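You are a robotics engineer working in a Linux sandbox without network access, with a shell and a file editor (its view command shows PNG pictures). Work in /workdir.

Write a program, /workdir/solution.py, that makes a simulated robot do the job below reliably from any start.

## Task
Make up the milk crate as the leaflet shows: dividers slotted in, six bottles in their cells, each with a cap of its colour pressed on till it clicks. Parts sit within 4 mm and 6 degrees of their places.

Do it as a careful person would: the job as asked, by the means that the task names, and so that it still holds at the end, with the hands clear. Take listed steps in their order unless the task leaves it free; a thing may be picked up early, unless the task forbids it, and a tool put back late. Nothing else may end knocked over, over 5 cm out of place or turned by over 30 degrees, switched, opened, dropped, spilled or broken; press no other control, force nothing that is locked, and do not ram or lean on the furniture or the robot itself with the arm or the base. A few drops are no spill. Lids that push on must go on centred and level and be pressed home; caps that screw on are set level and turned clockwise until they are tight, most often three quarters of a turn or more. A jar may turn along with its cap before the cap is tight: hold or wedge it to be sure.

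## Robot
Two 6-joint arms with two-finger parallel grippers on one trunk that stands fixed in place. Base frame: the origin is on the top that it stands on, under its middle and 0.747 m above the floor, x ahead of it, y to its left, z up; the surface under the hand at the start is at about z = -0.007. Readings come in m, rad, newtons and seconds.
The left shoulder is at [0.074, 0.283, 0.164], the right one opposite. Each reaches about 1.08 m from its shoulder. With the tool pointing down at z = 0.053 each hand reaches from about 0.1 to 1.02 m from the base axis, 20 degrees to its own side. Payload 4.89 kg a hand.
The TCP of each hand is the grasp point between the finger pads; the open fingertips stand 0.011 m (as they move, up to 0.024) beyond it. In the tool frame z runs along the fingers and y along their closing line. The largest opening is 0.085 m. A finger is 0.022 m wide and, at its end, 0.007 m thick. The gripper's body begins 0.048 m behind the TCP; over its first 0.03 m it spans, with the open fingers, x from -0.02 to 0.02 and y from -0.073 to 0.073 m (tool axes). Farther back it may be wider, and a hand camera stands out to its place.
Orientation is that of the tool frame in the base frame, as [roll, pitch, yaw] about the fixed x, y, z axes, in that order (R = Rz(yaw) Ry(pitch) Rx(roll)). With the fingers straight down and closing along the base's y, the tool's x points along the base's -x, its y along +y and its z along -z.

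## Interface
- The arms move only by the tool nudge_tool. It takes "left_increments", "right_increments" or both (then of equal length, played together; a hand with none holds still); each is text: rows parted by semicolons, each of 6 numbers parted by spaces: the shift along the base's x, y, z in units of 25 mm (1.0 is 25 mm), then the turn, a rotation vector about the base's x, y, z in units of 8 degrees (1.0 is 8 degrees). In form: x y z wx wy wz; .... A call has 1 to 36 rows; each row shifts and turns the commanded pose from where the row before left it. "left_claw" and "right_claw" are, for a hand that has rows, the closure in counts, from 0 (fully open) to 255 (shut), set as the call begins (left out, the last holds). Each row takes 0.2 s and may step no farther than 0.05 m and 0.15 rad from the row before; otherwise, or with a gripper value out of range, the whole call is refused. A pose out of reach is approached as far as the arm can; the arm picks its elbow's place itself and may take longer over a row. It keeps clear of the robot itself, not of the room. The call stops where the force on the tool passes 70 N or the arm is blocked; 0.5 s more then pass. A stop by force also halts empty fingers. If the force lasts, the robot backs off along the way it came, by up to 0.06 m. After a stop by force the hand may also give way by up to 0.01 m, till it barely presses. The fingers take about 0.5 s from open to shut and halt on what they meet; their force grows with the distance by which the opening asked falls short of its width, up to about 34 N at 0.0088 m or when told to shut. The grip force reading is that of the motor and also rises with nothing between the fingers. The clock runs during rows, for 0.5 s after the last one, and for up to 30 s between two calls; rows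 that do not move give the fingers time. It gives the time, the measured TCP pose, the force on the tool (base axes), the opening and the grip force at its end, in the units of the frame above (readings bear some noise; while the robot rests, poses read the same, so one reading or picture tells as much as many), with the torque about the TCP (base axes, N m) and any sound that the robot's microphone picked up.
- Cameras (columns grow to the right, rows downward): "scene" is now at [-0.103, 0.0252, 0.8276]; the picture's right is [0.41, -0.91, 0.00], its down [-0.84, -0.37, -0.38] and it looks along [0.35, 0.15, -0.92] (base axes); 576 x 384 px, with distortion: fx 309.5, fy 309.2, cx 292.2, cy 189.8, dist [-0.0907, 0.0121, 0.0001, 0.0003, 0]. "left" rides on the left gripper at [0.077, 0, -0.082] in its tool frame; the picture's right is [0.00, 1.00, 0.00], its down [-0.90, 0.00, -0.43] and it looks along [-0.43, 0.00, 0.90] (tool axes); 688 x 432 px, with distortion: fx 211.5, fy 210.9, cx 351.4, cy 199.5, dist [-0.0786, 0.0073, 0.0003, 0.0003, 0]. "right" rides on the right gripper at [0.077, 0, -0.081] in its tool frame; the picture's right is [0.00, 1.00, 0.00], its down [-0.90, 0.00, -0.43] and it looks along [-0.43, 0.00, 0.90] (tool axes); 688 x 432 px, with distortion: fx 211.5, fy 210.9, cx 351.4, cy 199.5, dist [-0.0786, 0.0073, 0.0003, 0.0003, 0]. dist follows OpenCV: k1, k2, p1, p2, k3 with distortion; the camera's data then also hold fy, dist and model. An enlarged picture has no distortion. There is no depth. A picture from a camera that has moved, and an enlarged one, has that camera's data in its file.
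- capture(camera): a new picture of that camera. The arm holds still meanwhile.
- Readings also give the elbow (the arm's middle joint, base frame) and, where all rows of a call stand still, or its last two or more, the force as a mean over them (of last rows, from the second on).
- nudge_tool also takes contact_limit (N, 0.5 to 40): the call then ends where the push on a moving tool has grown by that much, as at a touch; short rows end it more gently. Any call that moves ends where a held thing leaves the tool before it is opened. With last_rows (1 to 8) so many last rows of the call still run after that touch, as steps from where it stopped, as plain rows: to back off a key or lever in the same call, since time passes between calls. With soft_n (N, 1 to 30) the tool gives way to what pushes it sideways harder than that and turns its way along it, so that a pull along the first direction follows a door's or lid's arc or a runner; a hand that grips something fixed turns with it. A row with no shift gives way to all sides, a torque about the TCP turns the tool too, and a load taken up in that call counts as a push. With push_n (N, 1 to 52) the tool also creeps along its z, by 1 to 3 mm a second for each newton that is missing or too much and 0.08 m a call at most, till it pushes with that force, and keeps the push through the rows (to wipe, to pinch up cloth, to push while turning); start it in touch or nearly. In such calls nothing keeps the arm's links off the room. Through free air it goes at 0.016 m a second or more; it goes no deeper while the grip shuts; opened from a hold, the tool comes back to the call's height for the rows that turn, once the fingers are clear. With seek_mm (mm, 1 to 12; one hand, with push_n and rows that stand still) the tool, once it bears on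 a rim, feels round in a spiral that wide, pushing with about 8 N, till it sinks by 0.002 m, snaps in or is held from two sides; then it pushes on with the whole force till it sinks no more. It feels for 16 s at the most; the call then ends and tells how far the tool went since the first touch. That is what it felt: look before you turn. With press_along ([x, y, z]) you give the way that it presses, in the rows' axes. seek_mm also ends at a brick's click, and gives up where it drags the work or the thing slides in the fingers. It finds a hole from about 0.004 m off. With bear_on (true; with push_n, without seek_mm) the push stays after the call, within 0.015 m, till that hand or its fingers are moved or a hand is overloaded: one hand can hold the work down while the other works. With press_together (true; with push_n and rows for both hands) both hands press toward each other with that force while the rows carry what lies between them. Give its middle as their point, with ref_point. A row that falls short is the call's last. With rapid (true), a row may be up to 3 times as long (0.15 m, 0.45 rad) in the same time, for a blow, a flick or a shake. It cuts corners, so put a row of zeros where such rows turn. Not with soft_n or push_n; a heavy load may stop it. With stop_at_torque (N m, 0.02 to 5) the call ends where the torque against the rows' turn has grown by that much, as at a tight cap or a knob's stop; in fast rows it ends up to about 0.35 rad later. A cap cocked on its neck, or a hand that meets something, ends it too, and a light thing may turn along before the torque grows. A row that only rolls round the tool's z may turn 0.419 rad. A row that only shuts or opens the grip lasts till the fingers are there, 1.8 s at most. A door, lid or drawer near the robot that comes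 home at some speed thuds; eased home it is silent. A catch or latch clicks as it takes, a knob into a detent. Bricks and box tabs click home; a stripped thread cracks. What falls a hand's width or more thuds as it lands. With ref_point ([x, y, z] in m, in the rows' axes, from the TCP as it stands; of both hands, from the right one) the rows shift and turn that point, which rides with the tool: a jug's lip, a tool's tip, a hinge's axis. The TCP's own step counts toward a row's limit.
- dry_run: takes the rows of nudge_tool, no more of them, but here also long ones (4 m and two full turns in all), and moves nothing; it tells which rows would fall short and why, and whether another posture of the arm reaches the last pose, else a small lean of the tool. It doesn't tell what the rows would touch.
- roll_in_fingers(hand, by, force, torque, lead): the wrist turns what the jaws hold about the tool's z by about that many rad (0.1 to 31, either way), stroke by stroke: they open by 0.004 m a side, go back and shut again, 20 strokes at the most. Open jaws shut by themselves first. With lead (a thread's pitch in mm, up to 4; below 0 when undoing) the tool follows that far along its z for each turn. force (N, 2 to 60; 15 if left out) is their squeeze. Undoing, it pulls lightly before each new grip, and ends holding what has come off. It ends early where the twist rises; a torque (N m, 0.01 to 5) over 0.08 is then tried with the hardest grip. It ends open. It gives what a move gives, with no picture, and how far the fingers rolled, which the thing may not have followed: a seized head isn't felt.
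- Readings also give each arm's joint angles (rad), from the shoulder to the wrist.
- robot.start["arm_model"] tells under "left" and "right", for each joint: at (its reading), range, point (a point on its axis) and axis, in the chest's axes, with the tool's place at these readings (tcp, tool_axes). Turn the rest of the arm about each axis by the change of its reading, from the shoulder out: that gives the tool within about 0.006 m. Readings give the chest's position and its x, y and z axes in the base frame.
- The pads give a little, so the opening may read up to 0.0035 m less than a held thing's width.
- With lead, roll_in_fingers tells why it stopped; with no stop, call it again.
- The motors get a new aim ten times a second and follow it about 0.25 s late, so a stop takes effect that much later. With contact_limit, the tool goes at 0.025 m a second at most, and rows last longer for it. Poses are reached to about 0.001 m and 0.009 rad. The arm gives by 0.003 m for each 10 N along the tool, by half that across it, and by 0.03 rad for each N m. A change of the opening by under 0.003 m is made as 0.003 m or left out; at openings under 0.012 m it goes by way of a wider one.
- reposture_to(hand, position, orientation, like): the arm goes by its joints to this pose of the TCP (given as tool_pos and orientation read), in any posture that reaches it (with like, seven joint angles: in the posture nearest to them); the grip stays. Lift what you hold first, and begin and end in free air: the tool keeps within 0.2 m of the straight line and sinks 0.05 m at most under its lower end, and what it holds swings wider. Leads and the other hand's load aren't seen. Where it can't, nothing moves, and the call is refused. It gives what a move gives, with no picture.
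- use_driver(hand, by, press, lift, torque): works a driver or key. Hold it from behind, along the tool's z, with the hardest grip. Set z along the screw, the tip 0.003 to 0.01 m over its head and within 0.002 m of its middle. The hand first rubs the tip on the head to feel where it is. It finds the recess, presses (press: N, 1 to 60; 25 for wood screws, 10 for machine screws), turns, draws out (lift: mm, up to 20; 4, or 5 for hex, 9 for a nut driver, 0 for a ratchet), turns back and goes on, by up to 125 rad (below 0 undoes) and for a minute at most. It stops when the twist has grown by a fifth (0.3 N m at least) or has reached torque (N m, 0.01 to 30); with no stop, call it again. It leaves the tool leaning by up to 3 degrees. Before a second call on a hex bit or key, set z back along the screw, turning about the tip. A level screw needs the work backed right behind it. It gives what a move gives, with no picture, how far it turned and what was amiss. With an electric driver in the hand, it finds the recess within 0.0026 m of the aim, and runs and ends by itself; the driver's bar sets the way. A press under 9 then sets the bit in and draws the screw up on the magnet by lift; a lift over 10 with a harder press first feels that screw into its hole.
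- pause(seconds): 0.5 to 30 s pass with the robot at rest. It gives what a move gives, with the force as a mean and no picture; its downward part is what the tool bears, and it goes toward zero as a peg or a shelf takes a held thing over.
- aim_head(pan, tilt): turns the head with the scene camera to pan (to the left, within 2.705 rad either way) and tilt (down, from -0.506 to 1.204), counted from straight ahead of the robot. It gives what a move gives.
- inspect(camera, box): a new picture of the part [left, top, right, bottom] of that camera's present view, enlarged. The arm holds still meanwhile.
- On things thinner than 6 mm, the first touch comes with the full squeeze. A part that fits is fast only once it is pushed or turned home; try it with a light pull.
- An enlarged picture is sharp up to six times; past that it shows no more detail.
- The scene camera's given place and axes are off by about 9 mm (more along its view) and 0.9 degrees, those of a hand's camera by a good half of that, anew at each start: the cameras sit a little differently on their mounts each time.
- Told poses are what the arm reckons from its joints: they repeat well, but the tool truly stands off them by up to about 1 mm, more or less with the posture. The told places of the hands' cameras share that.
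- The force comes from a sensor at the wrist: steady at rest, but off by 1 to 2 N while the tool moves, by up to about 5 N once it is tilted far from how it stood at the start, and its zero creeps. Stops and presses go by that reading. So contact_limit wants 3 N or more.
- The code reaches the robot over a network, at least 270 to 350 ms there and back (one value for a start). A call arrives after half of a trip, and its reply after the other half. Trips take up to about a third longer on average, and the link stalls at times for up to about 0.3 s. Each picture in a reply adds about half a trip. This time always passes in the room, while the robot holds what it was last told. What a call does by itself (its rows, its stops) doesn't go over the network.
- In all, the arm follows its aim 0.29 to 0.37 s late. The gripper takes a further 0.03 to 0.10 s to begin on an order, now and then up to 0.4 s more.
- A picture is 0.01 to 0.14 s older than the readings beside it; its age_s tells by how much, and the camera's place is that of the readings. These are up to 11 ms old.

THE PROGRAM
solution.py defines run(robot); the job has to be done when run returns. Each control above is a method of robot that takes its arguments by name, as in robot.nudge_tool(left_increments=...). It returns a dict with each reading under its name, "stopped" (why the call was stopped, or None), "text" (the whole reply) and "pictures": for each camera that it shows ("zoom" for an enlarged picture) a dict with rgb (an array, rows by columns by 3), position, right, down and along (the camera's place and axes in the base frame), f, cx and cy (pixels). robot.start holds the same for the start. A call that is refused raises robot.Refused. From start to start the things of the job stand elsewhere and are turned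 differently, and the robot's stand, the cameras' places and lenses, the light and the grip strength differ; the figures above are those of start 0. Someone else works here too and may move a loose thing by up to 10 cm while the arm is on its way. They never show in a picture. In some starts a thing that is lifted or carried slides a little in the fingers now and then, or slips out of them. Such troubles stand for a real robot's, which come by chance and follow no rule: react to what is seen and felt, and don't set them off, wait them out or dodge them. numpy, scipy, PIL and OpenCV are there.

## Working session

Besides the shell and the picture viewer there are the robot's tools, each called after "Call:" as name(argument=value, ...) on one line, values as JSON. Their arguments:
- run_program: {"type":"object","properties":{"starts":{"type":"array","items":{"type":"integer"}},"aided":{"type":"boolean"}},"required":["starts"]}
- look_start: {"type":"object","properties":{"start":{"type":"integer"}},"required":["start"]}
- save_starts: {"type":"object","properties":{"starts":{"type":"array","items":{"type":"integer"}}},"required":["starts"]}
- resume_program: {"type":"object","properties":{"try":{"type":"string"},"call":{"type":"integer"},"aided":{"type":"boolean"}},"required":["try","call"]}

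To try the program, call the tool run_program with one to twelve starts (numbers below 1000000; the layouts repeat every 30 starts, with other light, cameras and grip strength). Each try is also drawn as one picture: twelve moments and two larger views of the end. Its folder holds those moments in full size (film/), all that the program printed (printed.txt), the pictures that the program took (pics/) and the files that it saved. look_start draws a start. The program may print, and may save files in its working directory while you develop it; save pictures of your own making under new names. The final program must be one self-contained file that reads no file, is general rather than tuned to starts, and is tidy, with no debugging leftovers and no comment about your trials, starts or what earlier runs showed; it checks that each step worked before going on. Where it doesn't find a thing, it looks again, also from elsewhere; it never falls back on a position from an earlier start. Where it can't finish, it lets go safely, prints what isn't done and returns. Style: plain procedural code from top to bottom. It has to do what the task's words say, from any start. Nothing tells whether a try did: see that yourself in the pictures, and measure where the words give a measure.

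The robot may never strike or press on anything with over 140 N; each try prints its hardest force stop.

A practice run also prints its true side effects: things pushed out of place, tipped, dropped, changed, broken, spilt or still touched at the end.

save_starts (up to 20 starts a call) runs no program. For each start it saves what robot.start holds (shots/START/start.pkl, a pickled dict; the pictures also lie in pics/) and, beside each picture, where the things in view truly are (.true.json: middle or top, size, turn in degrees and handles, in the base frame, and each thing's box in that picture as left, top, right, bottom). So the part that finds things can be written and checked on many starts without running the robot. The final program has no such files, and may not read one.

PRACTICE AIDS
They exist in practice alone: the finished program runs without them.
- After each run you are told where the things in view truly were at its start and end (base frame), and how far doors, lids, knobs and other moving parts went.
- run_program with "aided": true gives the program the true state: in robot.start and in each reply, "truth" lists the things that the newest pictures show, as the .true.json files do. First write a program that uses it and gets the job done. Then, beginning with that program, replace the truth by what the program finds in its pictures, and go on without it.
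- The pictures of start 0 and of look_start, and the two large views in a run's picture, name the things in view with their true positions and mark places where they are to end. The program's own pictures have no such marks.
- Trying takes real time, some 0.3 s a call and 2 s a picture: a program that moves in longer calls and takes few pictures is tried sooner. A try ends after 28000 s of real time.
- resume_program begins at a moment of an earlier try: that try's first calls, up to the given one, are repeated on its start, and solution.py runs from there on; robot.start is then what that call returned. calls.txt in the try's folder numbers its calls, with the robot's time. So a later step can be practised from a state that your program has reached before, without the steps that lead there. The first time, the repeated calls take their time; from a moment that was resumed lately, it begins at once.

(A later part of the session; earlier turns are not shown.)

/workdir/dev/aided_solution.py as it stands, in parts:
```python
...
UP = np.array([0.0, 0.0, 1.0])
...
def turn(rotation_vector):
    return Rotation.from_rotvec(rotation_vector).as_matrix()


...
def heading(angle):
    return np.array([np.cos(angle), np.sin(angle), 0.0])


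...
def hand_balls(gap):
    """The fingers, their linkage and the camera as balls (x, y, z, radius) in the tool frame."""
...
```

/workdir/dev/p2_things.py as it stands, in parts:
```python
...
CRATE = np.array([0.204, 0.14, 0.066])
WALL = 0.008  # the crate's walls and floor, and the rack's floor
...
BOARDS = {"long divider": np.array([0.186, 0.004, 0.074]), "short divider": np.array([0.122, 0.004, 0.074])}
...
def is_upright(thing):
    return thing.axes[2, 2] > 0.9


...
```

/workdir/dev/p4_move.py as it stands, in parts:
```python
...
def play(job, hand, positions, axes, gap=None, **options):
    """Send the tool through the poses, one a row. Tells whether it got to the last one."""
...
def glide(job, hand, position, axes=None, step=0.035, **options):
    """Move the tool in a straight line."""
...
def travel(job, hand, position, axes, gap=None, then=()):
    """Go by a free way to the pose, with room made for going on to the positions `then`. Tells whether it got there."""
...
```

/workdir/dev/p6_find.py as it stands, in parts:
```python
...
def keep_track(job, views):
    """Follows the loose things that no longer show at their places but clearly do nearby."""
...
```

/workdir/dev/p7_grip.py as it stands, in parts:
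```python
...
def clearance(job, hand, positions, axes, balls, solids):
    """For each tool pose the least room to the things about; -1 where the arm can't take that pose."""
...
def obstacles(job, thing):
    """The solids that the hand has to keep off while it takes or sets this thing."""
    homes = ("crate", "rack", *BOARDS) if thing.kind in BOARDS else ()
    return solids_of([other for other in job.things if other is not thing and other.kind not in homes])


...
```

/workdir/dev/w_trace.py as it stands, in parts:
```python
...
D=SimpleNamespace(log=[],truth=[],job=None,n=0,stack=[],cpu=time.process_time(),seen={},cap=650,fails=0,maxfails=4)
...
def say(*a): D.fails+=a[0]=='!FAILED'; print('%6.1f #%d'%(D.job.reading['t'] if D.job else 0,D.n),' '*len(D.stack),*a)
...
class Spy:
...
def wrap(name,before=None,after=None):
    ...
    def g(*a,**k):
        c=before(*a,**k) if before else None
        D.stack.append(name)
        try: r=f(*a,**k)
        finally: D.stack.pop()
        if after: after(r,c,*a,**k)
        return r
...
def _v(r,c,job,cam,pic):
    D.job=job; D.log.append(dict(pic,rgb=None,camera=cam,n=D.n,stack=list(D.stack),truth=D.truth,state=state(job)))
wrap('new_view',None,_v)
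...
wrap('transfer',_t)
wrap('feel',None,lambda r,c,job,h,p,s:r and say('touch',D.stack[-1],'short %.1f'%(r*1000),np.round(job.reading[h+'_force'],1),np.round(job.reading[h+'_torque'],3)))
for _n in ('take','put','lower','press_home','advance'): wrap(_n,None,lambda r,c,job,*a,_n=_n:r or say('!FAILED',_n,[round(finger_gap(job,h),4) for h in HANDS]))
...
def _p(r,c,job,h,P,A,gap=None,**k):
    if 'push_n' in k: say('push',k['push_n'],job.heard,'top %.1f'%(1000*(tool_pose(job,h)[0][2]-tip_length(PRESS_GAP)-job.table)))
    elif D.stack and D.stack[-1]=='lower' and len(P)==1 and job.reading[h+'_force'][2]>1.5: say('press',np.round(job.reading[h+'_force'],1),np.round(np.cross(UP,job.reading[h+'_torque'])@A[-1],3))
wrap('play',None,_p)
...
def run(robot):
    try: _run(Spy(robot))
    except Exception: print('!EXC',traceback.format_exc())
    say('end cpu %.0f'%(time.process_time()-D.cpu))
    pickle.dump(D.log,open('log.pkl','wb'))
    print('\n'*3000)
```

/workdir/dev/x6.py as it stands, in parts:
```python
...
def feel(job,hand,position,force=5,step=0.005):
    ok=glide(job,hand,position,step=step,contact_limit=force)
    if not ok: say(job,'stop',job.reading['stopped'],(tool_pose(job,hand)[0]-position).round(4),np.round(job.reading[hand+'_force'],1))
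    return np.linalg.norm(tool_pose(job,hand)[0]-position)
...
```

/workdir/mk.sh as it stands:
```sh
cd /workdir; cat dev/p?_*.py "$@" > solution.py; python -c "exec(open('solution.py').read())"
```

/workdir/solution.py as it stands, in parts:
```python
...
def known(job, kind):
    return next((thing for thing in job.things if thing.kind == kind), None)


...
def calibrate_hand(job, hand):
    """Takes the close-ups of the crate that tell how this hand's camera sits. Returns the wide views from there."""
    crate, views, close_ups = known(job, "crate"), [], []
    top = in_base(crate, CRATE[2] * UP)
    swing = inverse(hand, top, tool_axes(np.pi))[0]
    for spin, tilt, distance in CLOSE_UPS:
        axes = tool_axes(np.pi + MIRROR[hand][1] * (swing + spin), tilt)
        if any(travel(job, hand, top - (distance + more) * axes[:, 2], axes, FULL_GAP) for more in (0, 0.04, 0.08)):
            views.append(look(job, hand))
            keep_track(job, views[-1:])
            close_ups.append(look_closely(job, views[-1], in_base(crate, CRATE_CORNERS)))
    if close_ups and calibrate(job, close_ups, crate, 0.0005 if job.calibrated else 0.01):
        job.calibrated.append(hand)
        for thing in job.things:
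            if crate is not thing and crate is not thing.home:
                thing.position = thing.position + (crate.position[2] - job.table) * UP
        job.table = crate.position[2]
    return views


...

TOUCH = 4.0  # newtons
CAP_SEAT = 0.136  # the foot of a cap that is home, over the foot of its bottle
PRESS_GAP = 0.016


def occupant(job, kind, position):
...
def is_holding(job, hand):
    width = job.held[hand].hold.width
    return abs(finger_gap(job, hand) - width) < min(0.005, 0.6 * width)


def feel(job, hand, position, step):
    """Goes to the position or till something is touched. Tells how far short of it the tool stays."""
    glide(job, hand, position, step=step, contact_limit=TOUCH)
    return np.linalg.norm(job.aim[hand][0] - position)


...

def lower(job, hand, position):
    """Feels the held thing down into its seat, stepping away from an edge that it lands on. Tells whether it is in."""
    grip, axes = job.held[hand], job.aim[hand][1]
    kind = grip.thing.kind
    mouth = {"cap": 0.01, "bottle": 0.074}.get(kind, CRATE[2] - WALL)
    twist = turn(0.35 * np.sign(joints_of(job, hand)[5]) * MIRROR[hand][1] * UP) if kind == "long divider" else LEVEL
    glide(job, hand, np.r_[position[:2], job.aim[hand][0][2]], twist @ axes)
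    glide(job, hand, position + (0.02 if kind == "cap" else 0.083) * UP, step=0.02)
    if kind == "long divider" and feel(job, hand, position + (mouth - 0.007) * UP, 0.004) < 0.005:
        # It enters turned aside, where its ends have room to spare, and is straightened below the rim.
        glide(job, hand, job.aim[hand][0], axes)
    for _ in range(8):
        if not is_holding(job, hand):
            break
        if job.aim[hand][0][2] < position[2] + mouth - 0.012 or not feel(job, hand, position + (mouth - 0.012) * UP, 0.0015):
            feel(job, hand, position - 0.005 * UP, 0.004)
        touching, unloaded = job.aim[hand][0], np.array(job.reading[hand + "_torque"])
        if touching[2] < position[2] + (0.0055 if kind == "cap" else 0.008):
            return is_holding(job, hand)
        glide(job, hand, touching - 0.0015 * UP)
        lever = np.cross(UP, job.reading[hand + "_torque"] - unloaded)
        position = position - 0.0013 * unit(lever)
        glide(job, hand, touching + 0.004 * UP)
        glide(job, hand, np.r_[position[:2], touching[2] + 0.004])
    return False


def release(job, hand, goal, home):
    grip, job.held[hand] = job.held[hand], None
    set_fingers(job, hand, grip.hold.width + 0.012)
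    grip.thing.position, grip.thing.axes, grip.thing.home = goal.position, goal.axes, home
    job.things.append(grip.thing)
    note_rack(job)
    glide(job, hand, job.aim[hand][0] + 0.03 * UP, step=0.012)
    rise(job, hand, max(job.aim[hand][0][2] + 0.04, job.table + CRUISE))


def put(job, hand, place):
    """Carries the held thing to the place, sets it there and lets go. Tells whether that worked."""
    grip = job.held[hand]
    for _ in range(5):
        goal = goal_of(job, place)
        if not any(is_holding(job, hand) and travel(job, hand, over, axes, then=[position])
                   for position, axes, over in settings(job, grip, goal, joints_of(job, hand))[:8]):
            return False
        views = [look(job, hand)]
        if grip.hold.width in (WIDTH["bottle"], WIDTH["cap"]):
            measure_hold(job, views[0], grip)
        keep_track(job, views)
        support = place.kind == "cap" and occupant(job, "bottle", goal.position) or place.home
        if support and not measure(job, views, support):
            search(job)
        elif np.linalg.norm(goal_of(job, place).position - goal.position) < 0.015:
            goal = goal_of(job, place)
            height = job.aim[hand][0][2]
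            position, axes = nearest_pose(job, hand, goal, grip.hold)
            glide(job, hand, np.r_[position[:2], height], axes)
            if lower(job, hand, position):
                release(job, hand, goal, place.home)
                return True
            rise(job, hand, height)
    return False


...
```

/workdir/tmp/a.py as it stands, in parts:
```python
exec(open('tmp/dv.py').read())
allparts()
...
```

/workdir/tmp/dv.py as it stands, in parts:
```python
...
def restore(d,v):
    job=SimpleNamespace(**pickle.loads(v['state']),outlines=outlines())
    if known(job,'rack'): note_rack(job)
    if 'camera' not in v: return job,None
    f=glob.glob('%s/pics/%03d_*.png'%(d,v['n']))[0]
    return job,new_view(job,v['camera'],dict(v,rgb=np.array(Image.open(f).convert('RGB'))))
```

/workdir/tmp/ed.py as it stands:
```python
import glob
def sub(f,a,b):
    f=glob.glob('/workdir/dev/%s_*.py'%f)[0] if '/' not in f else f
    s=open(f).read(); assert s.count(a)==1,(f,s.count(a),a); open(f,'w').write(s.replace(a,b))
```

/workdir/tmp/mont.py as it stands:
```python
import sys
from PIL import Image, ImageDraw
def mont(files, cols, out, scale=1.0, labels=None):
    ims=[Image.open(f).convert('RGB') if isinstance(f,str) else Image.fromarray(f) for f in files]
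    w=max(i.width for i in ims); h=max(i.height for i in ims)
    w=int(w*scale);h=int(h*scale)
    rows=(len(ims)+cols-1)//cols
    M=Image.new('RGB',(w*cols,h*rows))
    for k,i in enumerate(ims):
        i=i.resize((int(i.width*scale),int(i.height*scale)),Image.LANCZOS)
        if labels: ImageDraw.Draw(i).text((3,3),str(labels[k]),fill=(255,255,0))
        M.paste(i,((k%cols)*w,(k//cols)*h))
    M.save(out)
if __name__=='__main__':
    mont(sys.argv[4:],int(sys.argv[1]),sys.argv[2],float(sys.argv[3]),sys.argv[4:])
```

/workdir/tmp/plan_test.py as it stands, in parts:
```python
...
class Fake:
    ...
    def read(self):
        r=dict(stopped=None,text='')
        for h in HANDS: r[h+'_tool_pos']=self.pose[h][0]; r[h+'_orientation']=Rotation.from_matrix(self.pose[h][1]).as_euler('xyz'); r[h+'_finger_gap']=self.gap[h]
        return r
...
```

View /workdir/tmp/m1.png

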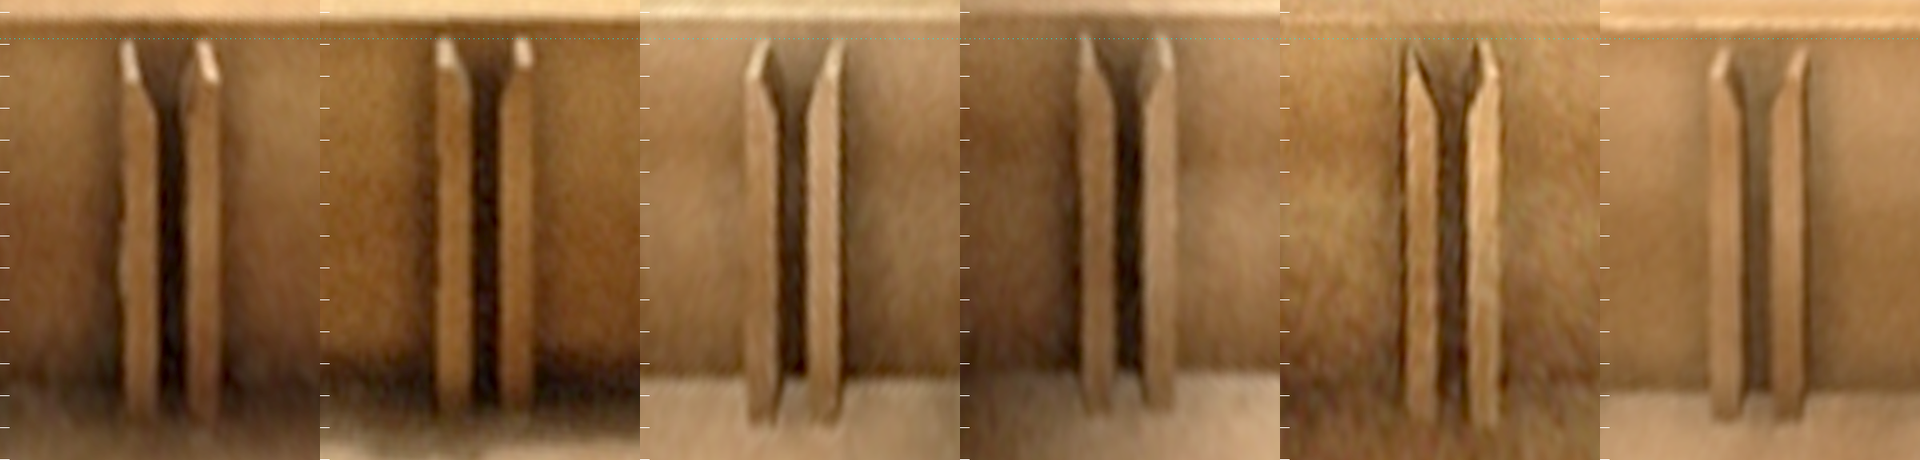

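```bash
cd /workdir && sed -n 1,30p runs/023_start156/calls.txt | tr '\n' ';'
python - <<'E'
import sys,re; sys.path.insert(0,'tmp')
from ed import sub
s=open('dev/p9_handle.py').read()
a=s[s.index('def lower('):s.index('def release(')]
sub('p9',a,'''def lower(job, hand, seat):
    """Feels the held thing down into its seat, and steps aside where it lands on an edge. Tells whether it is in."""
    kind, along = job.held[hand].thing.kind, job.aim[hand][1][:, 0]
    entry, slack = ENTRY[kind], 0.0055 if kind == "cap" else 0.009
    position = seat
    glide(job, hand, seat + (0.025 if kind == "cap" else 0.09) * UP, step=0.02)
    for attempt in range(6):
        for height, step in ((entry + 0.007, 0.004), (entry - 0.004, 0.0007), (-0.005, 0.002 if kind == "cap" else 0.004)):
            if job.aim[hand][0][2] > seat[2] + height and feel(job, hand, position + height * UP, step):
                break
        touching, unloaded = job.aim[hand][0], np.array(job.reading[hand + "_torque"])
        if touching[2] < seat[2] + slack or not is_holding(job, hand):
            return is_holding(job, hand)
        if touching[2] < seat[2] + entry - 0.02:
            break
        if kind in BOARDS:
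            # Under a light push the torque tells which end bears on the rim.
            glide(job, hand, touching - 0.0012 * UP)
            position = position - 0.0015 * along * np.sign(np.cross(UP, job.reading[hand + "_torque"] - unloaded) @ along)
        else:
            position = seat + 0.002 * heading(attempt * 0.8 * np.pi)
        above = touching + 0.003 * UP
        play(job, hand, [above, above, np.r_[position[:2], above[2]]], [job.aim[hand][1]] * 3)
    return False


''')
sub('p9','PRESS_GAP = 0.016\n','''PRESS_GAP = 0.016
ENTRY = {"cap": 0.01, "bottle": 0.074, **dict.fromkeys(BOARDS, 0.058)}  # how far over its seat a thing meets edges
''')
sub('p8','''            keep_track(job, views[-1:])
''','')
sub('dev/w_trace.py',"D.log.append(dict(pic,rgb=None,camera=cam,n=D.n,","D.log.append(dict(pic,rgb=None,camera=cam,n=D.n,k=sum('camera' in v for v in D.log),")
sub('tmp/dv.py',"f=glob.glob('%s/pics/%03d_*.png'%(d,v['n']))[0]","f=picfile(d,v)")
E
cat >> tmp/dv.py <<'E'
def callmap(d): return [0]+[int(l.split()[0]) for l in open(d+'/calls.txt') if l.split()[-1] in('nudge_tool','capture','inspect','aim_head','pause')]
def picfile(d,v): return glob.glob('%s/pics/%03d_*.png'%(d,callmap(d)[v['n']]))[0]
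E
cat > dev/f_grip.py <<'E'
# fault injection: grip off along the tool's x / z and pitched
_ci=close_in
D.rng=None
def close_in(job,g):
    p=_ci(job,g)
    if D.rng is None: D.rng=np.random.default_rng(int(abs(job.table)*1e7))
    if p is None or not is_upright(g.thing): return p
    A=job.aim[g.hand][1]; B=g.thing.kind in BOARDS
    dx=D.rng.choice([-1,1])*D.rng.uniform(.002,.005 if B else .004); dz=D.rng.uniform(0,.004 if B else .002); dp=D.rng.uniform(-.045,.045)*(g.thing.kind!='bottle')
    say('!INJECT',round(dx*1000,1),round(dz*1000,1),round(np.degrees(dp),1))
    glide(job,g.hand,job.aim[g.hand][0]+dx*A[:,0],A@turn([0,dp,0]))
    return p+dx*A[:,0]+dz*UP
E
cat > dev/f_steps.py <<'E'
_sl=steps_left
def steps_left(job): return [s for s in _sl(job) if s[0].kind in BOARDS]
D.cap=220
E
sh mk.sh dev/w_trace.py dev/f_grip.py dev/f_steps.py
```

```text
1 1.3 s aim_head;2 2.4 s nudge_tool;3 4.7 s nudge_tool;4 6.0 s nudge_tool;5 8.1 s nudge_tool;6 8.4 s capture;7 8.9 s capture;8 9.4 s capture;9 11.7 s nudge_tool;10 12.1 s capture;11 16.4 s nudge_tool;12 16.7 s capture;13 19.2 s nudge_tool;14 19.5 s capture;15 22.4 s nudge_tool;16 22.7 s capture;17 48.8 s nudge_tool;18 51.9 s nudge_tool;19 52.2 s capture;20 53.0 s inspect;21 55.2 s nudge_tool;22 55.5 s capture;23 56.1 s inspect;24 58.4 s nudge_tool;25 58.7 s capture;26 59.3 s inspect;27 65.2 s nudge_tool;28 65.5 s capture;29 66.2 s inspect;30 68.5 s nudge_tool;
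```

Call:
run_program(starts=[153,155,156,157,158], aided=true)

```text
start 153: the program ran to its end; ended at 273 s after 133 calls; force stops 0; side effects: none; picture: runs/025_start153/film.png
truly, at the start (base frame, m): milk crate middle [0.248, 0.038, 0.024], turned 93.0 degrees; long divider middle [0.436, -0.188, 0.036], turned -75.0 degrees; short divider middle [0.349, -0.211, 0.036], turned -75.0 degrees; short divider middle [0.393, -0.2, 0.036], turned -75.0 degrees; whole milk bottle middle [0.267, 0.367, 0.064], turned 8.0 degrees; whole milk bottle middle [0.409, 0.091, 0.064], turned -154.0 degrees; semi-skimmed milk bottle middle [0.064, 0.15, 0.064], turned 166.0 degrees; semi-skimmed milk bottle middle [0.428, 0.401, 0.064], turned 113.0 degrees; skimmed milk bottle middle [0.282, 0.242, 0.064], turned -44.0 degrees; skimmed milk bottle middle [0.378, 0.279, 0.064], turned -129.0 degrees; blue bottle cap middle [0.27, -0.227, -0.002], turned -40.0 degrees; blue bottle cap middle [0.309, -0.417, -0.002], turned -159.0 degrees; green bottle cap middle [0.167, -0.236, -0.002], turned 2.0 degrees; green bottle cap middle [0.315, -0.338, -0.002], turned 85.0 degrees; red bottle cap middle [0.457, -0.055, -0.002], turned -174.0 degrees; red bottle cap middle [0.163, -0.139, -0.002], turned 97.0 degrees
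truly, at the end (base frame, m): milk crate middle [0.248, 0.038, 0.024], turned 94.0 degrees; long divider middle [0.248, 0.038, 0.036], turned -86.0 degrees; short divider middle [0.246, 0.071, 0.036], turned 4.0 degrees; short divider middle [0.251, 0.006, 0.036], turned 4.0 degrees; whole milk bottle middle [0.267, 0.367, 0.064], turned 8.0 degrees; whole milk bottle middle [0.409, 0.091, 0.064], turned -154.0 degrees; semi-skimmed milk bottle middle [0.064, 0.15, 0.064], turned 166.0 degrees; semi-skimmed milk bottle middle [0.428, 0.401, 0.064], turned 113.0 degrees; skimmed milk bottle middle [0.282, 0.242, 0.064], turned -44.0 degrees; skimmed milk bottle middle [0.378, 0.279, 0.064], turned -129.0 degrees; blue bottle cap middle [0.27, -0.227, -0.002], turned -40.0 degrees; blue bottle cap middle [0.309, -0.417, -0.002], turned -159.0 degrees; green bottle cap middle [0.167, -0.236, -0.002], turned 2.0 degrees; green bottle cap middle [0.315, -0.338, -0.002], turned 85.0 degrees; red bottle cap middle [0.457, -0.055, -0.002], turned -174.0 degrees; red bottle cap middle [0.163, -0.139, -0.002], turned 97.0 degrees

start 155: the program ran to its end; ended at 252 s after 125 calls; force stops 0; side effects: none; picture: runs/025_start155/film.png
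truly, at the start (base frame, m): milk crate middle [0.325, -0.039, 0.032], turned -83.0 degrees; long divider middle [0.525, -0.21, 0.044], turned -80.0 degrees; short divider middle [0.436, -0.226, 0.044], turned -80.0 degrees; short divider middle [0.481, -0.218, 0.044], turned -80.0 degrees; whole milk bottle middle [0.238, 0.164, 0.072], turned 153.0 degrees; whole milk bottle middle [0.125, 0.145, 0.072], turned -66.0 degrees; semi-skimmed milk bottle middle [0.235, 0.371, 0.072], turned -133.0 degrees; semi-skimmed milk bottle middle [0.431, 0.147, 0.072], turned 112.0 degrees; skimmed milk bottle middle [0.148, 0.016, 0.072], turned 37.0 degrees; skimmed milk bottle middle [0.174, 0.252, 0.072], turned -98.0 degrees; blue bottle cap middle [0.312, -0.288, 0.006], turned -86.0 degrees; blue bottle cap middle [0.293, -0.222, 0.006], turned -178.0 degrees; green bottle cap middle [0.356, -0.197, 0.006], turned -67.0 degrees; green bottle cap middle [0.463, -0.38, 0.006], turned 92.0 degrees; red bottle cap middle [0.142, -0.082, 0.006], turned -43.0 degrees; red bottle cap middle [0.102, -0.257, 0.006], turned -110.0 degrees
truly, at the end (base frame, m): milk crate middle [0.329, -0.038, 0.032], turned -83.0 degrees; long divider middle [0.329, -0.039, 0.044], turned -83.0 degrees; short divider middle [0.325, -0.007, 0.044], turned 7.0 degrees; short divider middle [0.333, -0.07, 0.044], turned 6.0 degrees; whole milk bottle middle [0.238, 0.164, 0.072], turned 153.0 degrees; whole milk bottle middle [0.125, 0.145, 0.072], turned -66.0 degrees; semi-skimmed milk bottle middle [0.235, 0.371, 0.072], turned -133.0 degrees; semi-skimmed milk bottle middle [0.431, 0.147, 0.072], turned 112.0 degrees; skimmed milk bottle middle [0.148, 0.016, 0.072], turned 37.0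 degrees; skimmed milk bottle middle [0.174, 0.252, 0.072], turned -98.0 degrees; blue bottle cap middle [0.312, -0.288, 0.006], turned -86.0 degrees; blue bottle cap middle [0.293, -0.222, 0.006], turned -178.0 degrees; green bottle cap middle [0.356, -0.197, 0.006], turned -67.0 degrees; green bottle cap middle [0.463, -0.38, 0.006], turned 92.0 degrees; red bottle cap middle [0.142, -0.082, 0.006], turned -43.0 degrees; red bottle cap middle [0.102, -0.257, 0.006], turned -110.0 degrees

start 156: the program ran to its end; ended at 338 s after 182 calls; force stops 0; side effects: dairy short1 is still touched; picture: runs/025_start156/film.png
truly, at the start (base frame, m): milk crate middle [0.239, -0.082, 0.032], turned -23.0 degrees; long divider middle [0.482, -0.294, 0.044], turned -79.0 degrees; short divider middle [0.394, -0.312, 0.044], turned -79.0 degrees; short divider middle [0.438, -0.303, 0.044], turned -79.0 degrees; whole milk bottle middle [0.275, 0.248, 0.026], turned -65.0 degrees; whole milk bottle middle [0.414, 0.041, 0.072], turned 42.0 degrees; semi-skimmed milk bottle middle [0.324, 0.209, 0.072], turned -117.0 degrees; semi-skimmed milk bottle middle [0.445, 0.237, 0.072], turned -93.0 degrees; skimmed milk bottle middle [0.118, 0.077, 0.072], turned -75.0 degrees; skimmed milk bottle middle [0.244, 0.088, 0.072], turned -137.0 degrees; blue bottle cap middle [0.304, -0.285, 0.006], turned 50.0 degrees; blue bottle cap middle [0.219, -0.269, 0.006], turned 89.0 degrees; green bottle cap middle [0.148, -0.277, 0.006], turned 17.0 degrees; green bottle cap middle [0.424, -0.121, 0.006], turned 43.0 degrees; red bottle cap middle [0.178, -0.459, 0.006], turned -176.0 degrees; red bottle cap middle [0.32, -0.389, 0.006], turned 80.0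 degrees
truly, at the end (base frame, m): milk crate middle [0.242, -0.087, 0.032], turned -24.0 degrees; long divider middle [0.243, -0.087, 0.044], turned -25.0 degrees; short divider middle [0.395, -0.311, 0.044], turned -79.0 degrees; short divider middle [0.269, -0.106, 0.087], turned -115.0 degrees; whole milk bottle middle [0.275, 0.248, 0.026], turned -65.0 degrees; whole milk bottle middle [0.414, 0.041, 0.072], turned 42.0 degrees; semi-skimmed milk bottle middle [0.324, 0.209, 0.072], turned -117.0 degrees; semi-skimmed milk bottle middle [0.445, 0.237, 0.072], turned -93.0 degrees; skimmed milk bottle middle [0.118, 0.077, 0.072], turned -75.0 degrees; skimmed milk bottle middle [0.244, 0.088, 0.072], turned -137.0 degrees; blue bottle cap middle [0.304, -0.285, 0.006], turned 50.0 degrees; blue bottle cap middle [0.219, -0.269, 0.006], turned 89.0 degrees; green bottle cap middle [0.148, -0.277, 0.006], turned 17.0 degrees; green bottle cap middle [0.424, -0.121, 0.006], turned 43.0 degrees; red bottle cap middle [0.178, -0.459, 0.006], turned -176.0 degrees; red bottle cap middle [0.32, -0.389, 0.006], turned 80.0 degrees

start 157: the program ran to its end; ended at 404 s after 210 calls; force stops 0; side effects: dairy short0 is still touched; picture: runs/025_start157/film.png
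truly, at the start (base frame, m): milk crate middle [0.246, -0.028, 0.033], turned -170.0 degrees; long divider middle [0.463, -0.289, 0.045], turned -96.0 degrees; short divider middle [0.373, -0.279, 0.045], turned -96.0 degrees; short divider middle [0.418, -0.284, 0.045], turned -96.0 degrees; whole milk bottle middle [0.324, 0.175, 0.073], turned 95.0 degrees; whole milk bottle middle [0.122, 0.106, 0.073], turned 128.0 degrees; semi-skimmed milk bottle middle [0.255, 0.263, 0.073], turned -105.0 degrees; semi-skimmed milk bottle middle [0.435, 0.1, 0.073], turned 154.0 degrees; skimmed milk bottle middle [0.437, -0.057, 0.073], turned -113.0 degrees; skimmed milk bottle middle [0.136, 0.215, 0.073], turned -48.0 degrees; blue bottle cap middle [0.379, -0.442, 0.007], turned 94.0 degrees; green bottle cap middle [0.289, -0.467, 0.007], turned -174.0 degrees; green bottle cap middle [0.4, -0.143, 0.007], turned 115.0 degrees; red bottle cap middle [0.279, -0.265, 0.007], turned 167.0 degrees; red bottle cap middle [0.322, -0.15, 0.007], turned -172.0 degrees; leaflet middle [0.613, -0.1, 0.133], turned -87.0 degrees
truly, at the end (base frame, m): milk crate middle [0.248, -0.03, 0.033], turned -171.0 degrees; long divider middle [0.249, -0.029, 0.045], turned 9.0 degrees; short divider middle [0.282, -0.03, 0.088], turned -81.0 degrees; short divider middle [0.217, -0.035, 0.045], turned -81.0 degrees; whole milk bottle middle [0.324, 0.175, 0.073], turned 95.0 degrees; whole milk bottle middle [0.122, 0.106, 0.073], turned 128.0 degrees; semi-skimmed milk bottle middle [0.255, 0.263, 0.073], turned -105.0 degrees; semi-skimmed milk bottle middle [0.435, 0.1, 0.073], turned 154.0 degrees; skimmed milk bottle middle [0.437, -0.057, 0.073], turned -113.0 degrees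; skimmed milk bottle middle [0.136, 0.215, 0.073], turned -48.0 degrees; blue bottle cap middle [0.379, -0.442, 0.007], turned 94.0 degrees; blue bottle cap middle [0.182, -0.485, 0.007], turned -80.0 degrees; green bottle cap middle [0.289, -0.467, 0.007], turned -174.0 degrees; green bottle cap middle [0.4, -0.143, 0.007], turned 115.0 degrees; red bottle cap middle [0.279, -0.265, 0.007], turned 167.0 degrees; red bottle cap middle [0.322, -0.15, 0.007], turned -172.0 degrees

start 158: the program ran to its end; ended at 336 s after 158 calls; force stops 0; side effects: dairy short0 is still touched; picture: runs/025_start158/film.png
truly, at the start (base frame, m): milk crate middle [0.327, -0.049, 0.027], turned -66.0 degrees; long divider middle [0.506, -0.232, 0.039], turned -69.0 degrees; short divider middle [0.422, -0.264, 0.039], turned -69.0 degrees; short divider middle [0.464, -0.248, 0.039], turned -69.0 degrees; whole milk bottle middle [0.218, 0.305, 0.067], turned -7.0 degrees; whole milk bottle middle [0.141, -0.099, 0.067], turned 53.0 degrees; semi-skimmed milk bottle middle [0.379, 0.161, 0.067], turned -13.0 degrees; semi-skimmed milk bottle middle [0.243, 0.14, 0.067], turned 169.0 degrees; skimmed milk bottle middle [0.153, 0.309, 0.067], turned -85.0 degrees; skimmed milk bottle middle [0.043, 0.14, 0.067], turned -108.0 degrees; blue bottle cap middle [0.636, -0.299, 0.001], turned 171.0 degrees; blue bottle cap middle [0.283, -0.285, 0.001], turned -1.0 degrees; green bottle cap middle [0.398, -0.398, 0.001], turned -173.0 degrees; green bottle cap middle [0.334, -0.447, 0.001], turned 122.0 degrees; red bottle cap middle [0.479, -0.015, 0.001], turned -119.0 degrees; red bottle cap middle [0.195, -0.315, 0.001], turned 83.0 degrees
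truly, at the end (base frame, m): milk crate middle [0.333, -0.044, 0.027], turned -67.0 degrees; long divider middle [0.333, -0.043, 0.039], turned -67.0 degrees; short divider middle [0.321, -0.014, 0.039], turned 24.0 degrees; short divider middle [0.346, -0.073, 0.039], turned 23.0 degrees; whole milk bottle middle [0.218, 0.305, 0.067], turned -7.0 degrees; whole milk bottle middle [0.141, -0.099, 0.067], turned 53.0 degrees; semi-skimmed milk bottle middle [0.379, 0.161, 0.067], turned -13.0 degrees; semi-skimmed milk bottle middle [0.243, 0.14, 0.067], turned 169.0 degrees; skimmed milk bottle middle [0.153, 0.309, 0.067], turned -85.0 degrees; skimmed milk bottle middle [0.043, 0.14, 0.067], turned -108.0 degrees; blue bottle cap middle [0.636, -0.299, 0.001], turned 171.0 degrees; blue bottle cap middle [0.283, -0.285, 0.001], turned -1.0 degrees; green bottle cap middle [0.398, -0.398, 0.001], turned -173.0 degrees; green bottle cap middle [0.334, -0.447, 0.001], turned 122.0 degrees; red bottle cap middle [0.479, -0.015, 0.001], turned -119.0 degrees; red bottle cap middle [0.195, -0.315, 0.001], turned 83.0 degrees
```

```bash
cd /workdir; for d in runs/025_*; do echo $d; sed -n '/survey done/,$p' $d/printed.txt | grep -v '^$\|close_in' | sed 's/  */ /g; s/^ *[0-9.]* //; s/\[[^]]*\] -> .*//; s/\(short [0-9.]*\) \[.*/\1/' | cut -c1-70 | tr '\n' ';' | sed 's/#[0-9]* ---/\n/g'; echo; done
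```

```text
runs/025_start153
#54 survey done, table -0.0078 cpu 42;
 long divider right tilt 0.0 ;#59 !INJECT -2.3 2.9 -0.4;#66 measure put crate 0.53 by 0.5 err 0.4 1.0 -1.2 yaw 0.5;#70 touch lower short 6.0;#71 press [-0.9 0.1 2.9] [ 0.136 -0.092 -0. ];#73 touch lower short 5.9;#74 press [-0.4 1.3 2.5] [ 0.233 -0.036 -0. ];#77 touch lower short 7.5;
 short divider right tilt 0.0 ;#85 !INJECT -4.4 1.2 -0.5;#92 measure put crate 0.58 by 0.6 err -0.6 -0.0 -1.2 yaw 0.5;#96 touch lower short 4.3;#97 press [-1.1 -0.3 3.2] [0.26 0.006 0. ];#99 touch lower short 4.5;#100 press [-0.9 0. 2.1] [0.18 0.001 0. ];#103 touch lower short 6.9;
 short divider right tilt 0.0 ;#111 !INJECT 4.6 1.8 0.6;#118 measure put crate 0.58 by 1.6 err -0.0 -0.7 -1.2 yaw 0.7;#122 touch lower short 5.1;#123 press [ 0. -0.6 3.2] [-0.069 -0.025 -0. ];#125 touch lower short 5.2;#126 press [-0.4 -0.6 2.9] [ 0.002 -0.03 0. ];#129 touch lower short 7.0;The crate is made up.;#133 end cpu 45;
runs/025_start155
#54 survey done, table -0.0004 cpu 41;
 long divider right tilt 0.0 ;#59 !INJECT -2.9 3.1 0.3;#66 measure put crate 0.54 by 0.9 err 1.2 0.3 -0.6 yaw -0.2;#70 touch lower short 7.9;#71 press [-0.5 0.8 3.3] [ 0.366 0.054 -0. ];#73 touch lower short 8.2;#74 press [0.1 1.4 2.3] [ 0.257 0.122 -0. ];#78 touch lower short 8.9;
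 short divider right tilt 0.0 ;#86 !INJECT -2.2 3.4 2.2;#93 measure put crate 0.60 by 1.0 err 0.3 0.5 -0.6 yaw -0.1;#98 touch lower short 10.9;
 short divider right tilt 0.0 ;#106 !INJECT -3.6 3.4 -0.4;#113 measure put crate 0.59 by 1.1 err 0.4 0.1 -0.6 yaw 0.2;#117 touch lower short 6.2;#118 press [-0.1 -0.3 2.7] [ 0.073 -0.021 0. ];#121 touch lower short 8.9;The crate is made up.;#125 end cpu 44;
runs/025_start156
#54 survey done, table -0.0011 cpu 46;
 long divider right tilt 0.0 ;#59 !INJECT 4.5 2.2 1.1;#66 measure put crate 0.57 by 1.0 err 1.2 -0.4 0.1 yaw -0.6;#70 touch lower short 4.5;#71 press [1.5 0. 2.6] [-0.279 0.111 -0. ];#73 touch lower short 3.7;#74 press [0.3 0.3 2.8] [-0.26 0.179 -0. ];#76 touch lower short 4.3;#77 press [1.1 0.2 2.7] [-0.231 0.145 -0. ];#79 touch lower short 3.9;#80 press [0.9 0.3 3.4] [-0.325 0.055 -0. ];#83 touch lower short 8.8;
 short divider right tilt 0.0 ;#91 !INJECT -5.0 0.9 -2.2;#98 measure put crate 0.56 by 2.0 err 1.8 -0.8 0.1 yaw -0.8;#102 touch lower short 1.9;#103 press [-0.5 1.2 2.4] [ 0.184 -0.103 -0. ];#106 touch lower short 58.0;#110 touch lower short 53.3;#113 touch lower short 52.3;#116 touch lower short 51.0;#119 touch lower short 43.4;#120 press [0.7 0. 4.2] [ 0.404 -0.025 -0. ];#121 !FAILED lower [0.0853, 0.0041];#124 measure put crate 0.57 by 2.0 err 1.7 -0.6 0.1 yaw -0.3;#129 touch lower short 50.3;#132 touch lower short 48.6;#135 touch lower short 47.3;#138 touch lower short 46.1;#141 touch lower short 45.2;#144 touch lower short 44.2;#146 !FAILED lower [0.0853, 0.0041];#149 measure put crate 0.57 by 1.3 err 2.0 -0.7 0.0 yaw -0.5;#154 touch lower short 47.7;#157 touch lower short 46.3;#160 touch lower short 45.0;#163 touch lower short 44.0;#166 touch lower short 42.1;#166 !FAILED lower [0.0853, 0.0041];#169 measure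 put crate 0.56 by 0.9 err 2.0 -0.4 0.1 yaw -0.9;#174 touch lower short 41.4;#174 !FAILED lower [0.0853, 0.0041];#177 measure put crate 0.58 by 0.6 err 2.2 -1.0 0.1 yaw -0.9;#182 touch lower short 41.0;#182 !FAILED lower [0.0853, 0.0041];!EXC Traceback (most recent call last):;File "solution.py", line 1481, in run;try: _run(Spy(robot));~~~~^^^^^^^^^^^^;File "solution.py", line 1400, in run;make_up(job);~~~~~~~^^^^^;File "solution.py", line 1389, in make_up;if not advance(job, steps_left(job)[0]):;~~~~~~~^^^^^^^^^^^^^^^^^^^^^^^^^;File "solution.py", line 1451, in g;try: r=f(*a,**k);~^^^^^^^^;File "solution.py", line 1375, in advance;transfer(job, *choice);~~~~~~~~^^^^^^^^^^^^^^;File "solution.py", line 1451, in g;try: r=f(*a,**k);~^^^^^^^^;File "solution.py", line 1329, in transfer;if put(job, hand, place):;~~~^^^^^^^^^^^^^^^^^^;File "solution.py", line 1451, in g;try: r=f(*a,**k);~^^^^^^^^;File "solution.py", line 1290, in put;rise(job, hand, height);~~~~^^^^^^^^^^^^^^^^^^^;File "solution.py", line 930, in rise;glide(job, hand, top);~~~~~^^^^^^^^^^^^^^^^;File "solution.py", line 433, in glide;return play(job, hand, start + shares * (position - start), turn(share;File "solution.py", line 1451, in g;try: r=f(*a,**k);~^^^^^^^^;File "solution.py", line 414, in play;job.reading = job.robot.nudge_tool(**{hand + "_increments": text}, **o;~~~~~~~~~~~~~~~~~~~~^^^^^^^^^^^^^^^^^^^^^^^^^^^^^^^^^^^^^^^^^^^;File "solution.py", line 1438, in call;if D.n>D.cap or D.fails>D.maxfails: raise RuntimeError('cap');^^^^^^^^^^^^^^^^^^^^^^^^^;RuntimeError: cap;#182 end cpu 49;
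runs/025_start157
#54 survey done, table 0.0009 cpu 43;
 long divider right tilt 0.0 ;#59 !INJECT 2.5 1.9 0.7;#66 measure put crate 0.54 by 0.7 err 0.2 0.1 -0.9 yaw 0.8;#70 touch lower short 5.0;#71 press [ 0.9 -0.5 2.2] [-0.25 -0.078 -0. ];#73 touch lower short 5.2;#74 press [ 1. -0.1 2.5] [-0.255 0.002 -0. ];#77 touch lower short 8.4;
 short divider right tilt 0.0 ;#85 !INJECT 4.1 1.0 1.3;#92 measure put crate 0.52 by 0.9 err 1.0 -0.2 -0.9 yaw 0.0;#96 touch lower short 4.8;#97 press [-0.3 -1.6 2.7] [-0.204 -0.05 0. ];#99 touch lower short 4.8;#100 press [ 0.1 -1.1 2.9] [-0.147 0.022 0. ];#102 touch lower short 4.7;#103 press [-0.4 -1.3 2.6] [-0.173 -0.054 0. ];#106 touch lower short 7.2;
 short divider right tilt 0.0 ;#114 !INJECT -3.8 1.5 -2.6;#121 measure put crate 0.53 by 2.3 err 0.9 -1.1 -0.9 yaw 0.5;#125 touch lower short 1.5;#126 press [ 0. -0.1 2.2] [ 0.071 0.003 -0. ];#129 touch lower short 59.3;#133 touch lower short 57.0;#137 touch lower short 56.7;#141 touch lower short 54.8;#144 touch lower short 51.6;#146 !FAILED lower [0.0851, 0.004];#149 measure put crate 0.54 by 2.3 err 0.7 -0.4 -0.9 yaw -0.3;#154 touch lower short 52.5;#157 touch lower short 50.1;#160 touch lower short 49.1;#163 touch lower short 48.0;#166 touch lower short 47.2;#169 touch lower short 46.5;#171 !FAILED lower [0.0851, 0.004];#174 measure put crate 0.54 by 1.2 err 0.8 -1.0 -0.9 yaw 0.6;#179 touch lower short 46.5;#182 touch lower short 45.7;#185 touch lower short 44.6;#188 touch lower short 43.2;#191 touch lower short 42.1;#191 !FAILED lower [0.0851, 0.004];#194 measure put crate 0.54 by 0.3 err 1.1 -1.1 -0.9 yaw 0.4;#199 touch lower short 43.2;#202 touch lower short 40.9;#202 !FAILED lower [0.0851, 0.004];#205 measure put crate 0.53 by 0.7 err 0.6 -0.5 -0.9 yaw 0.2;#210 touch lower short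 40.3;#210 !FAILED lower [0.0851, 0.004];!EXC Traceback (most recent call last):;File "solution.py", line 1481, in run;try: _run(Spy(robot));~~~~^^^^^^^^^^^^;File "solution.py", line 1400, in run;make_up(job);~~~~~~~^^^^^;File "solution.py", line 1389, in make_up;if not advance(job, steps_left(job)[0]):;~~~~~~~^^^^^^^^^^^^^^^^^^^^^^^^^;File "solution.py", line 1451, in g;try: r=f(*a,**k);~^^^^^^^^;File "solution.py", line 1375, in advance;transfer(job, *choice);~~~~~~~~^^^^^^^^^^^^^^;File "solution.py", line 1451, in g;try: r=f(*a,**k);~^^^^^^^^;File "solution.py", line 1329, in transfer;if put(job, hand, place):;~~~^^^^^^^^^^^^^^^^^^;File "solution.py", line 1451, in g;try: r=f(*a,**k);~^^^^^^^^;File "solution.py", line 1290, in put;rise(job, hand, height);~~~~^^^^^^^^^^^^^^^^^^^;File "solution.py", line 930, in rise;glide(job, hand, top);~~~~~^^^^^^^^^^^^^^^^;File "solution.py", line 433, in glide;return play(job, hand, start + shares * (position - start), turn(share;File "solution.py", line 1451, in g;try: r=f(*a,**k);~^^^^^^^^;File "solution.py", line 414, in play;job.reading = job.robot.nudge_tool(**{hand + "_increments": text}, **o;~~~~~~~~~~~~~~~~~~~~^^^^^^^^^^^^^^^^^^^^^^^^^^^^^^^^^^^^^^^^^^^;File "solution.py", line 1438, in call;if D.n>D.cap or D.fails>D.maxfails: raise RuntimeError('cap');^^^^^^^^^^^^^^^^^^^^^^^^^;RuntimeError: cap;#210 end cpu 48;
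runs/025_start158
#54 survey done, table -0.0047 cpu 44;
 long divider right tilt 0.0 ;#59 !INJECT -4.8 1.4 -1.0;#66 measure put crate 0.53 by 0.6 err 0.3 -0.3 -1.3 yaw 0.2;#70 touch lower short 3.3;#71 press [-0.5 0. 4. ] [ 0.287 -0.101 -0. ];#73 touch lower short 2.9;#76 touch lower short 2.3;#77 press [-0.9 0.5 2.5] [ 0.177 -0.052 -0. ];#79 touch lower short 2.3;#80 press [-0.7 0.4 3. ] [ 0.169 -0.034 -0. ];#82 touch lower short 1.8;#83 press [-0.4 0.2 3. ] [ 0.312 -0.035 -0. ];#86 touch lower short 8.4;
 short divider right tilt 0.0 ;#94 !INJECT -4.2 3.3 1.3;#101 measure put crate 0.60 by 2.3 err 0.6 -0.7 -1.3 yaw 0.5;#106 touch lower short 9.7;
 short divider right tilt 0.0 ;#114 !INJECT -3.6 0.8 -0.2;#121 measure put crate 0.57 by 3.2 err 0.6 -1.2 -1.3 yaw 0.1;#126 touch lower short 36.4;#126 !FAILED lower [0.0851, 0.004];#129 measure put crate 0.57 by 1.2 err 0.5 -1.0 -1.3 yaw 0.9;#134 touch lower short 34.2;#134 !FAILED lower [0.0851, 0.004];#137 measure put crate 0.57 by 1.2 err 0.3 -0.7 -1.3 yaw 0.5;#142 touch lower short 34.3;#142 !FAILED lower [0.0851, 0.004];#145 measure put crate 0.58 by 1.3 err 0.6 -1.6 -1.3 yaw 0.3;#150 touch lower short 34.1;#150 !FAILED lower [0.0851, 0.004];#153 measure put crate 0.57 by 1.0 err 0.3 -1.0 -1.3 yaw 0.1;#158 touch lower short 34.2;#158 !FAILED lower [0.0851, 0.004];!EXC Traceback (most recent call last):;File "solution.py", line 1481, in run;try: _run(Spy(robot));~~~~^^^^^^^^^^^^;File "solution.py", line 1400, in run;make_up(job);~~~~~~~^^^^^;File "solution.py", line 1389, in make_up;if not advance(job, steps_left(job)[0]):;~~~~~~~^^^^^^^^^^^^^^^^^^^^^^^^^;File "solution.py", line 1451, in g;try: r=f(*a,**k);~^^^^^^^^;File "solution.py", line 1375, in advance;transfer(job, *choice);~~~~~~~~^^^^^^^^^^^^^^;File "solution.py",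 line 1451, in g;try: r=f(*a,**k);~^^^^^^^^;File "solution.py", line 1329, in transfer;if put(job, hand, place):;~~~^^^^^^^^^^^^^^^^^^;File "solution.py", line 1451, in g;try: r=f(*a,**k);~^^^^^^^^;File "solution.py", line 1290, in put;rise(job, hand, height);~~~~^^^^^^^^^^^^^^^^^^^;File "solution.py", line 930, in rise;glide(job, hand, top);~~~~~^^^^^^^^^^^^^^^^;File "solution.py", line 433, in glide;return play(job, hand, start + shares * (position - start), turn(share;File "solution.py", line 1451, in g;try: r=f(*a,**k);~^^^^^^^^;File "solution.py", line 414, in play;job.reading = job.robot.nudge_tool(**{hand + "_increments": text}, **o;~~~~~~~~~~~~~~~~~~~~^^^^^^^^^^^^^^^^^^^^^^^^^^^^^^^^^^^^^^^^^^^;File "solution.py", line 1438, in call;if D.n>D.cap or D.fails>D.maxfails: raise RuntimeError('cap');^^^^^^^^^^^^^^^^^^^^^^^^^;RuntimeError: cap;#158 end cpu 48;
```

```bash
cd /workdir && python - <<'E'
import sys,re; sys.path.insert(0,'tmp')
from ed import sub
s=open('dev/p9_handle.py').read()
a=s[s.index('def lower('):s.index('def release(')]
sub('p9',a,'''def square_up(job, hand, seat):
    """Pushes a held divider's foot on a wall of the crate. That levels it in the fingers and tells how low it hangs."""
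    crate, (start, axes) = known(job, "crate"), job.aim[hand]
    across = axes[:, 1]
    middle = seat + across * (across @ (crate.position - seat)) + (CRATE[2] - WALL) * UP
    walls = middle + np.outer([-1, 1], across * (np.abs(across @ crate.axes).round() @ (CRATE - 0.007) / 2))
    room = clearance(job, hand, walls, axes, hand_balls(0.004), obstacles(job, job.held[hand].thing))
    wall = walls[np.argmax(np.minimum(room, 0.02) - 0.01 * np.linalg.norm(walls - seat, axis=1))]
    if room.max() > 0.003 and travel(job, hand, wall + 0.05 * UP, axes, then=[wall]):
        feel(job, hand, wall + 0.004 * UP, 0.005)
        feel(job, hand, wall - 0.015 * UP, 0.0015, 13)
        seat = seat + (job.aim[hand][0][2] - wall[2]) * UP
        glide(job, hand, job.aim[hand][0] + 0.032 * UP)
    return seat


def lower(job, hand, seat):
    """Feels the held thing down into its seat, and steps aside where it lands on an edge. Tells whether it is in."""
    grip, axes, position = job.held[hand], job.aim[hand][1], seat
    start, entry, slack = ENTRY[grip.thing.kind]
    glide(job, hand, seat + start * UP, step=0.02)
    for attempt in range(7):
        for height, step in ((entry + 0.004, 0.004), (entry - 0.004, 0.0006), (-0.005, entry / 16)):
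            if job.aim[hand][0][2] > seat[2] + height and feel(job, hand, position + height * UP, step):
                break
        touching, before = job.aim[hand][0], job.reading
        if touching[2] < seat[2] + slack or not is_holding(job, hand):
            return is_holding(job, hand)
        if touching[2] < seat[2] + entry - 0.005:
            break
        if grip.thing.kind in BOARDS:
            # Under a light push, the torque about its middle tells which end bears on the rim.
            glide(job, hand, touching - 0.0012 * UP)
            force, torque = (np.subtract(job.reading[hand + key], before[hand + key]) for key in ("_force", "_torque"))
            end = np.sign(np.cross(UP, torque) @ axes[:, 0] - force[2] * grip.hold.position[0])
            position = position - 0.0016 * end * axes[:, 0]
            grip.hold.position = grip.hold.position + [0.0016 * end, 0.0, 0.0]
        else:
            position = seat + 0.002 * heading(attempt * 0.8 * np.pi)
        above = touching + 0.003 * UP
        play(job, hand, [above, above, np.r_[position[:2], above[2]]], [axes] * 3)
    return False


''')
sub('p9','''ENTRY = {"cap": 0.01, "bottle": 0.074, **dict.fromkeys(BOARDS, 0.058)}  # how far over its seat a thing meets edges
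''','''# Heights over its seat: where a thing is still clear of all, where it meets the edges, and where it counts as in.
ENTRY = {"cap": (0.025, 0.01, 0.0055), "bottle": (0.1, 0.074, 0.03), **dict.fromkeys(BOARDS, (0.09, 0.058, 0.005))}
''')
sub('p9','''def feel(job, hand, position, step):''','''def feel(job, hand, position, step, force=4):''')
sub('p9','contact_limit=TOUCH','contact_limit=force')
sub('p9','TOUCH = 4.0  # newtons\n','')
sub('p9','crate, (start, axes) = known(job, "crate"), job.aim[hand]\n','crate, axes = known(job, "crate"), job.aim[hand][1]\n')
sub('p9','''            if lower(job, hand, position):''','''            if place.kind in BOARDS and place.home.kind == "crate":
                position = square_up(job, hand, position)
            if lower(job, hand, position):''')
sub('dev/w_trace.py',"    except Exception: print('!EXC',traceback.format_exc())","    except RuntimeError: say('!CAPPED')\n    except Exception: print('!EXC',traceback.format_exc(-2))")
sub('dev/w_trace.py',"r and say('touch',D.stack[-1],'short %.1f'%(r*1000),np.round(job.reading[h+'_force'],1),np.round(job.reading[h+'_torque'],3)))","r and say('touch',D.stack[-1][:5],'%.1f'%(1000*(job.aim[h][0][2]-D.seat[2]) if D.stack[-1]=='lower' else r*1000)))\nwrap('lower',lambda job,h,s:setattr(D,'seat',s)); wrap('square_up')")
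sub('dev/w_trace.py',"lambda r,c,job,h,p,s:r and","lambda r,c,job,h,p,s,*a:r and")
sub('dev/w_trace.py',"say('press',np.round(job.reading[h+'_force'],1),np.round(np.cross(UP,job.reading[h+'_torque'])@A[-1],3))","say('tq %.2f'%(np.cross(UP,job.reading[h+'_torque'])@A[-1][:,0]))")
sub('dev/f_steps.py',"def steps_left(job): return [s for s in _sl(job) if s[0].kind in BOARDS]\nD.cap=220","def steps_left(job): return [s for s in _sl(job) if s[0].kind in BOARDS]\nD.cap=250")
E
cat > tmp/show.sh <<'E'
# usage: sh tmp/show.sh dirs : compact log, one line a transfer
for d in "$@"; do echo $d; sed -n '/survey done/,$p' $d/printed.txt | grep -v '^$' | grep -v ' measure close_in\| measure put crate' | sed 's/  */ /g; s/^ *[0-9.]* //; s/\[[^]]*\] -> .*ASIDE.*/ASIDE/; s/\[[^]]*\] -> .*//; s/^#[0-9]* \([^-!]\)/\1/; s/measure //; s/touch lower/T/' | cut -c1-90 | tr '\n' ';' | sed 's/\(#[0-9]*\) ---/\n\1/g'; echo; done
E
sh mk.sh dev/w_trace.py dev/f_grip.py
```

```text
(no output)
```

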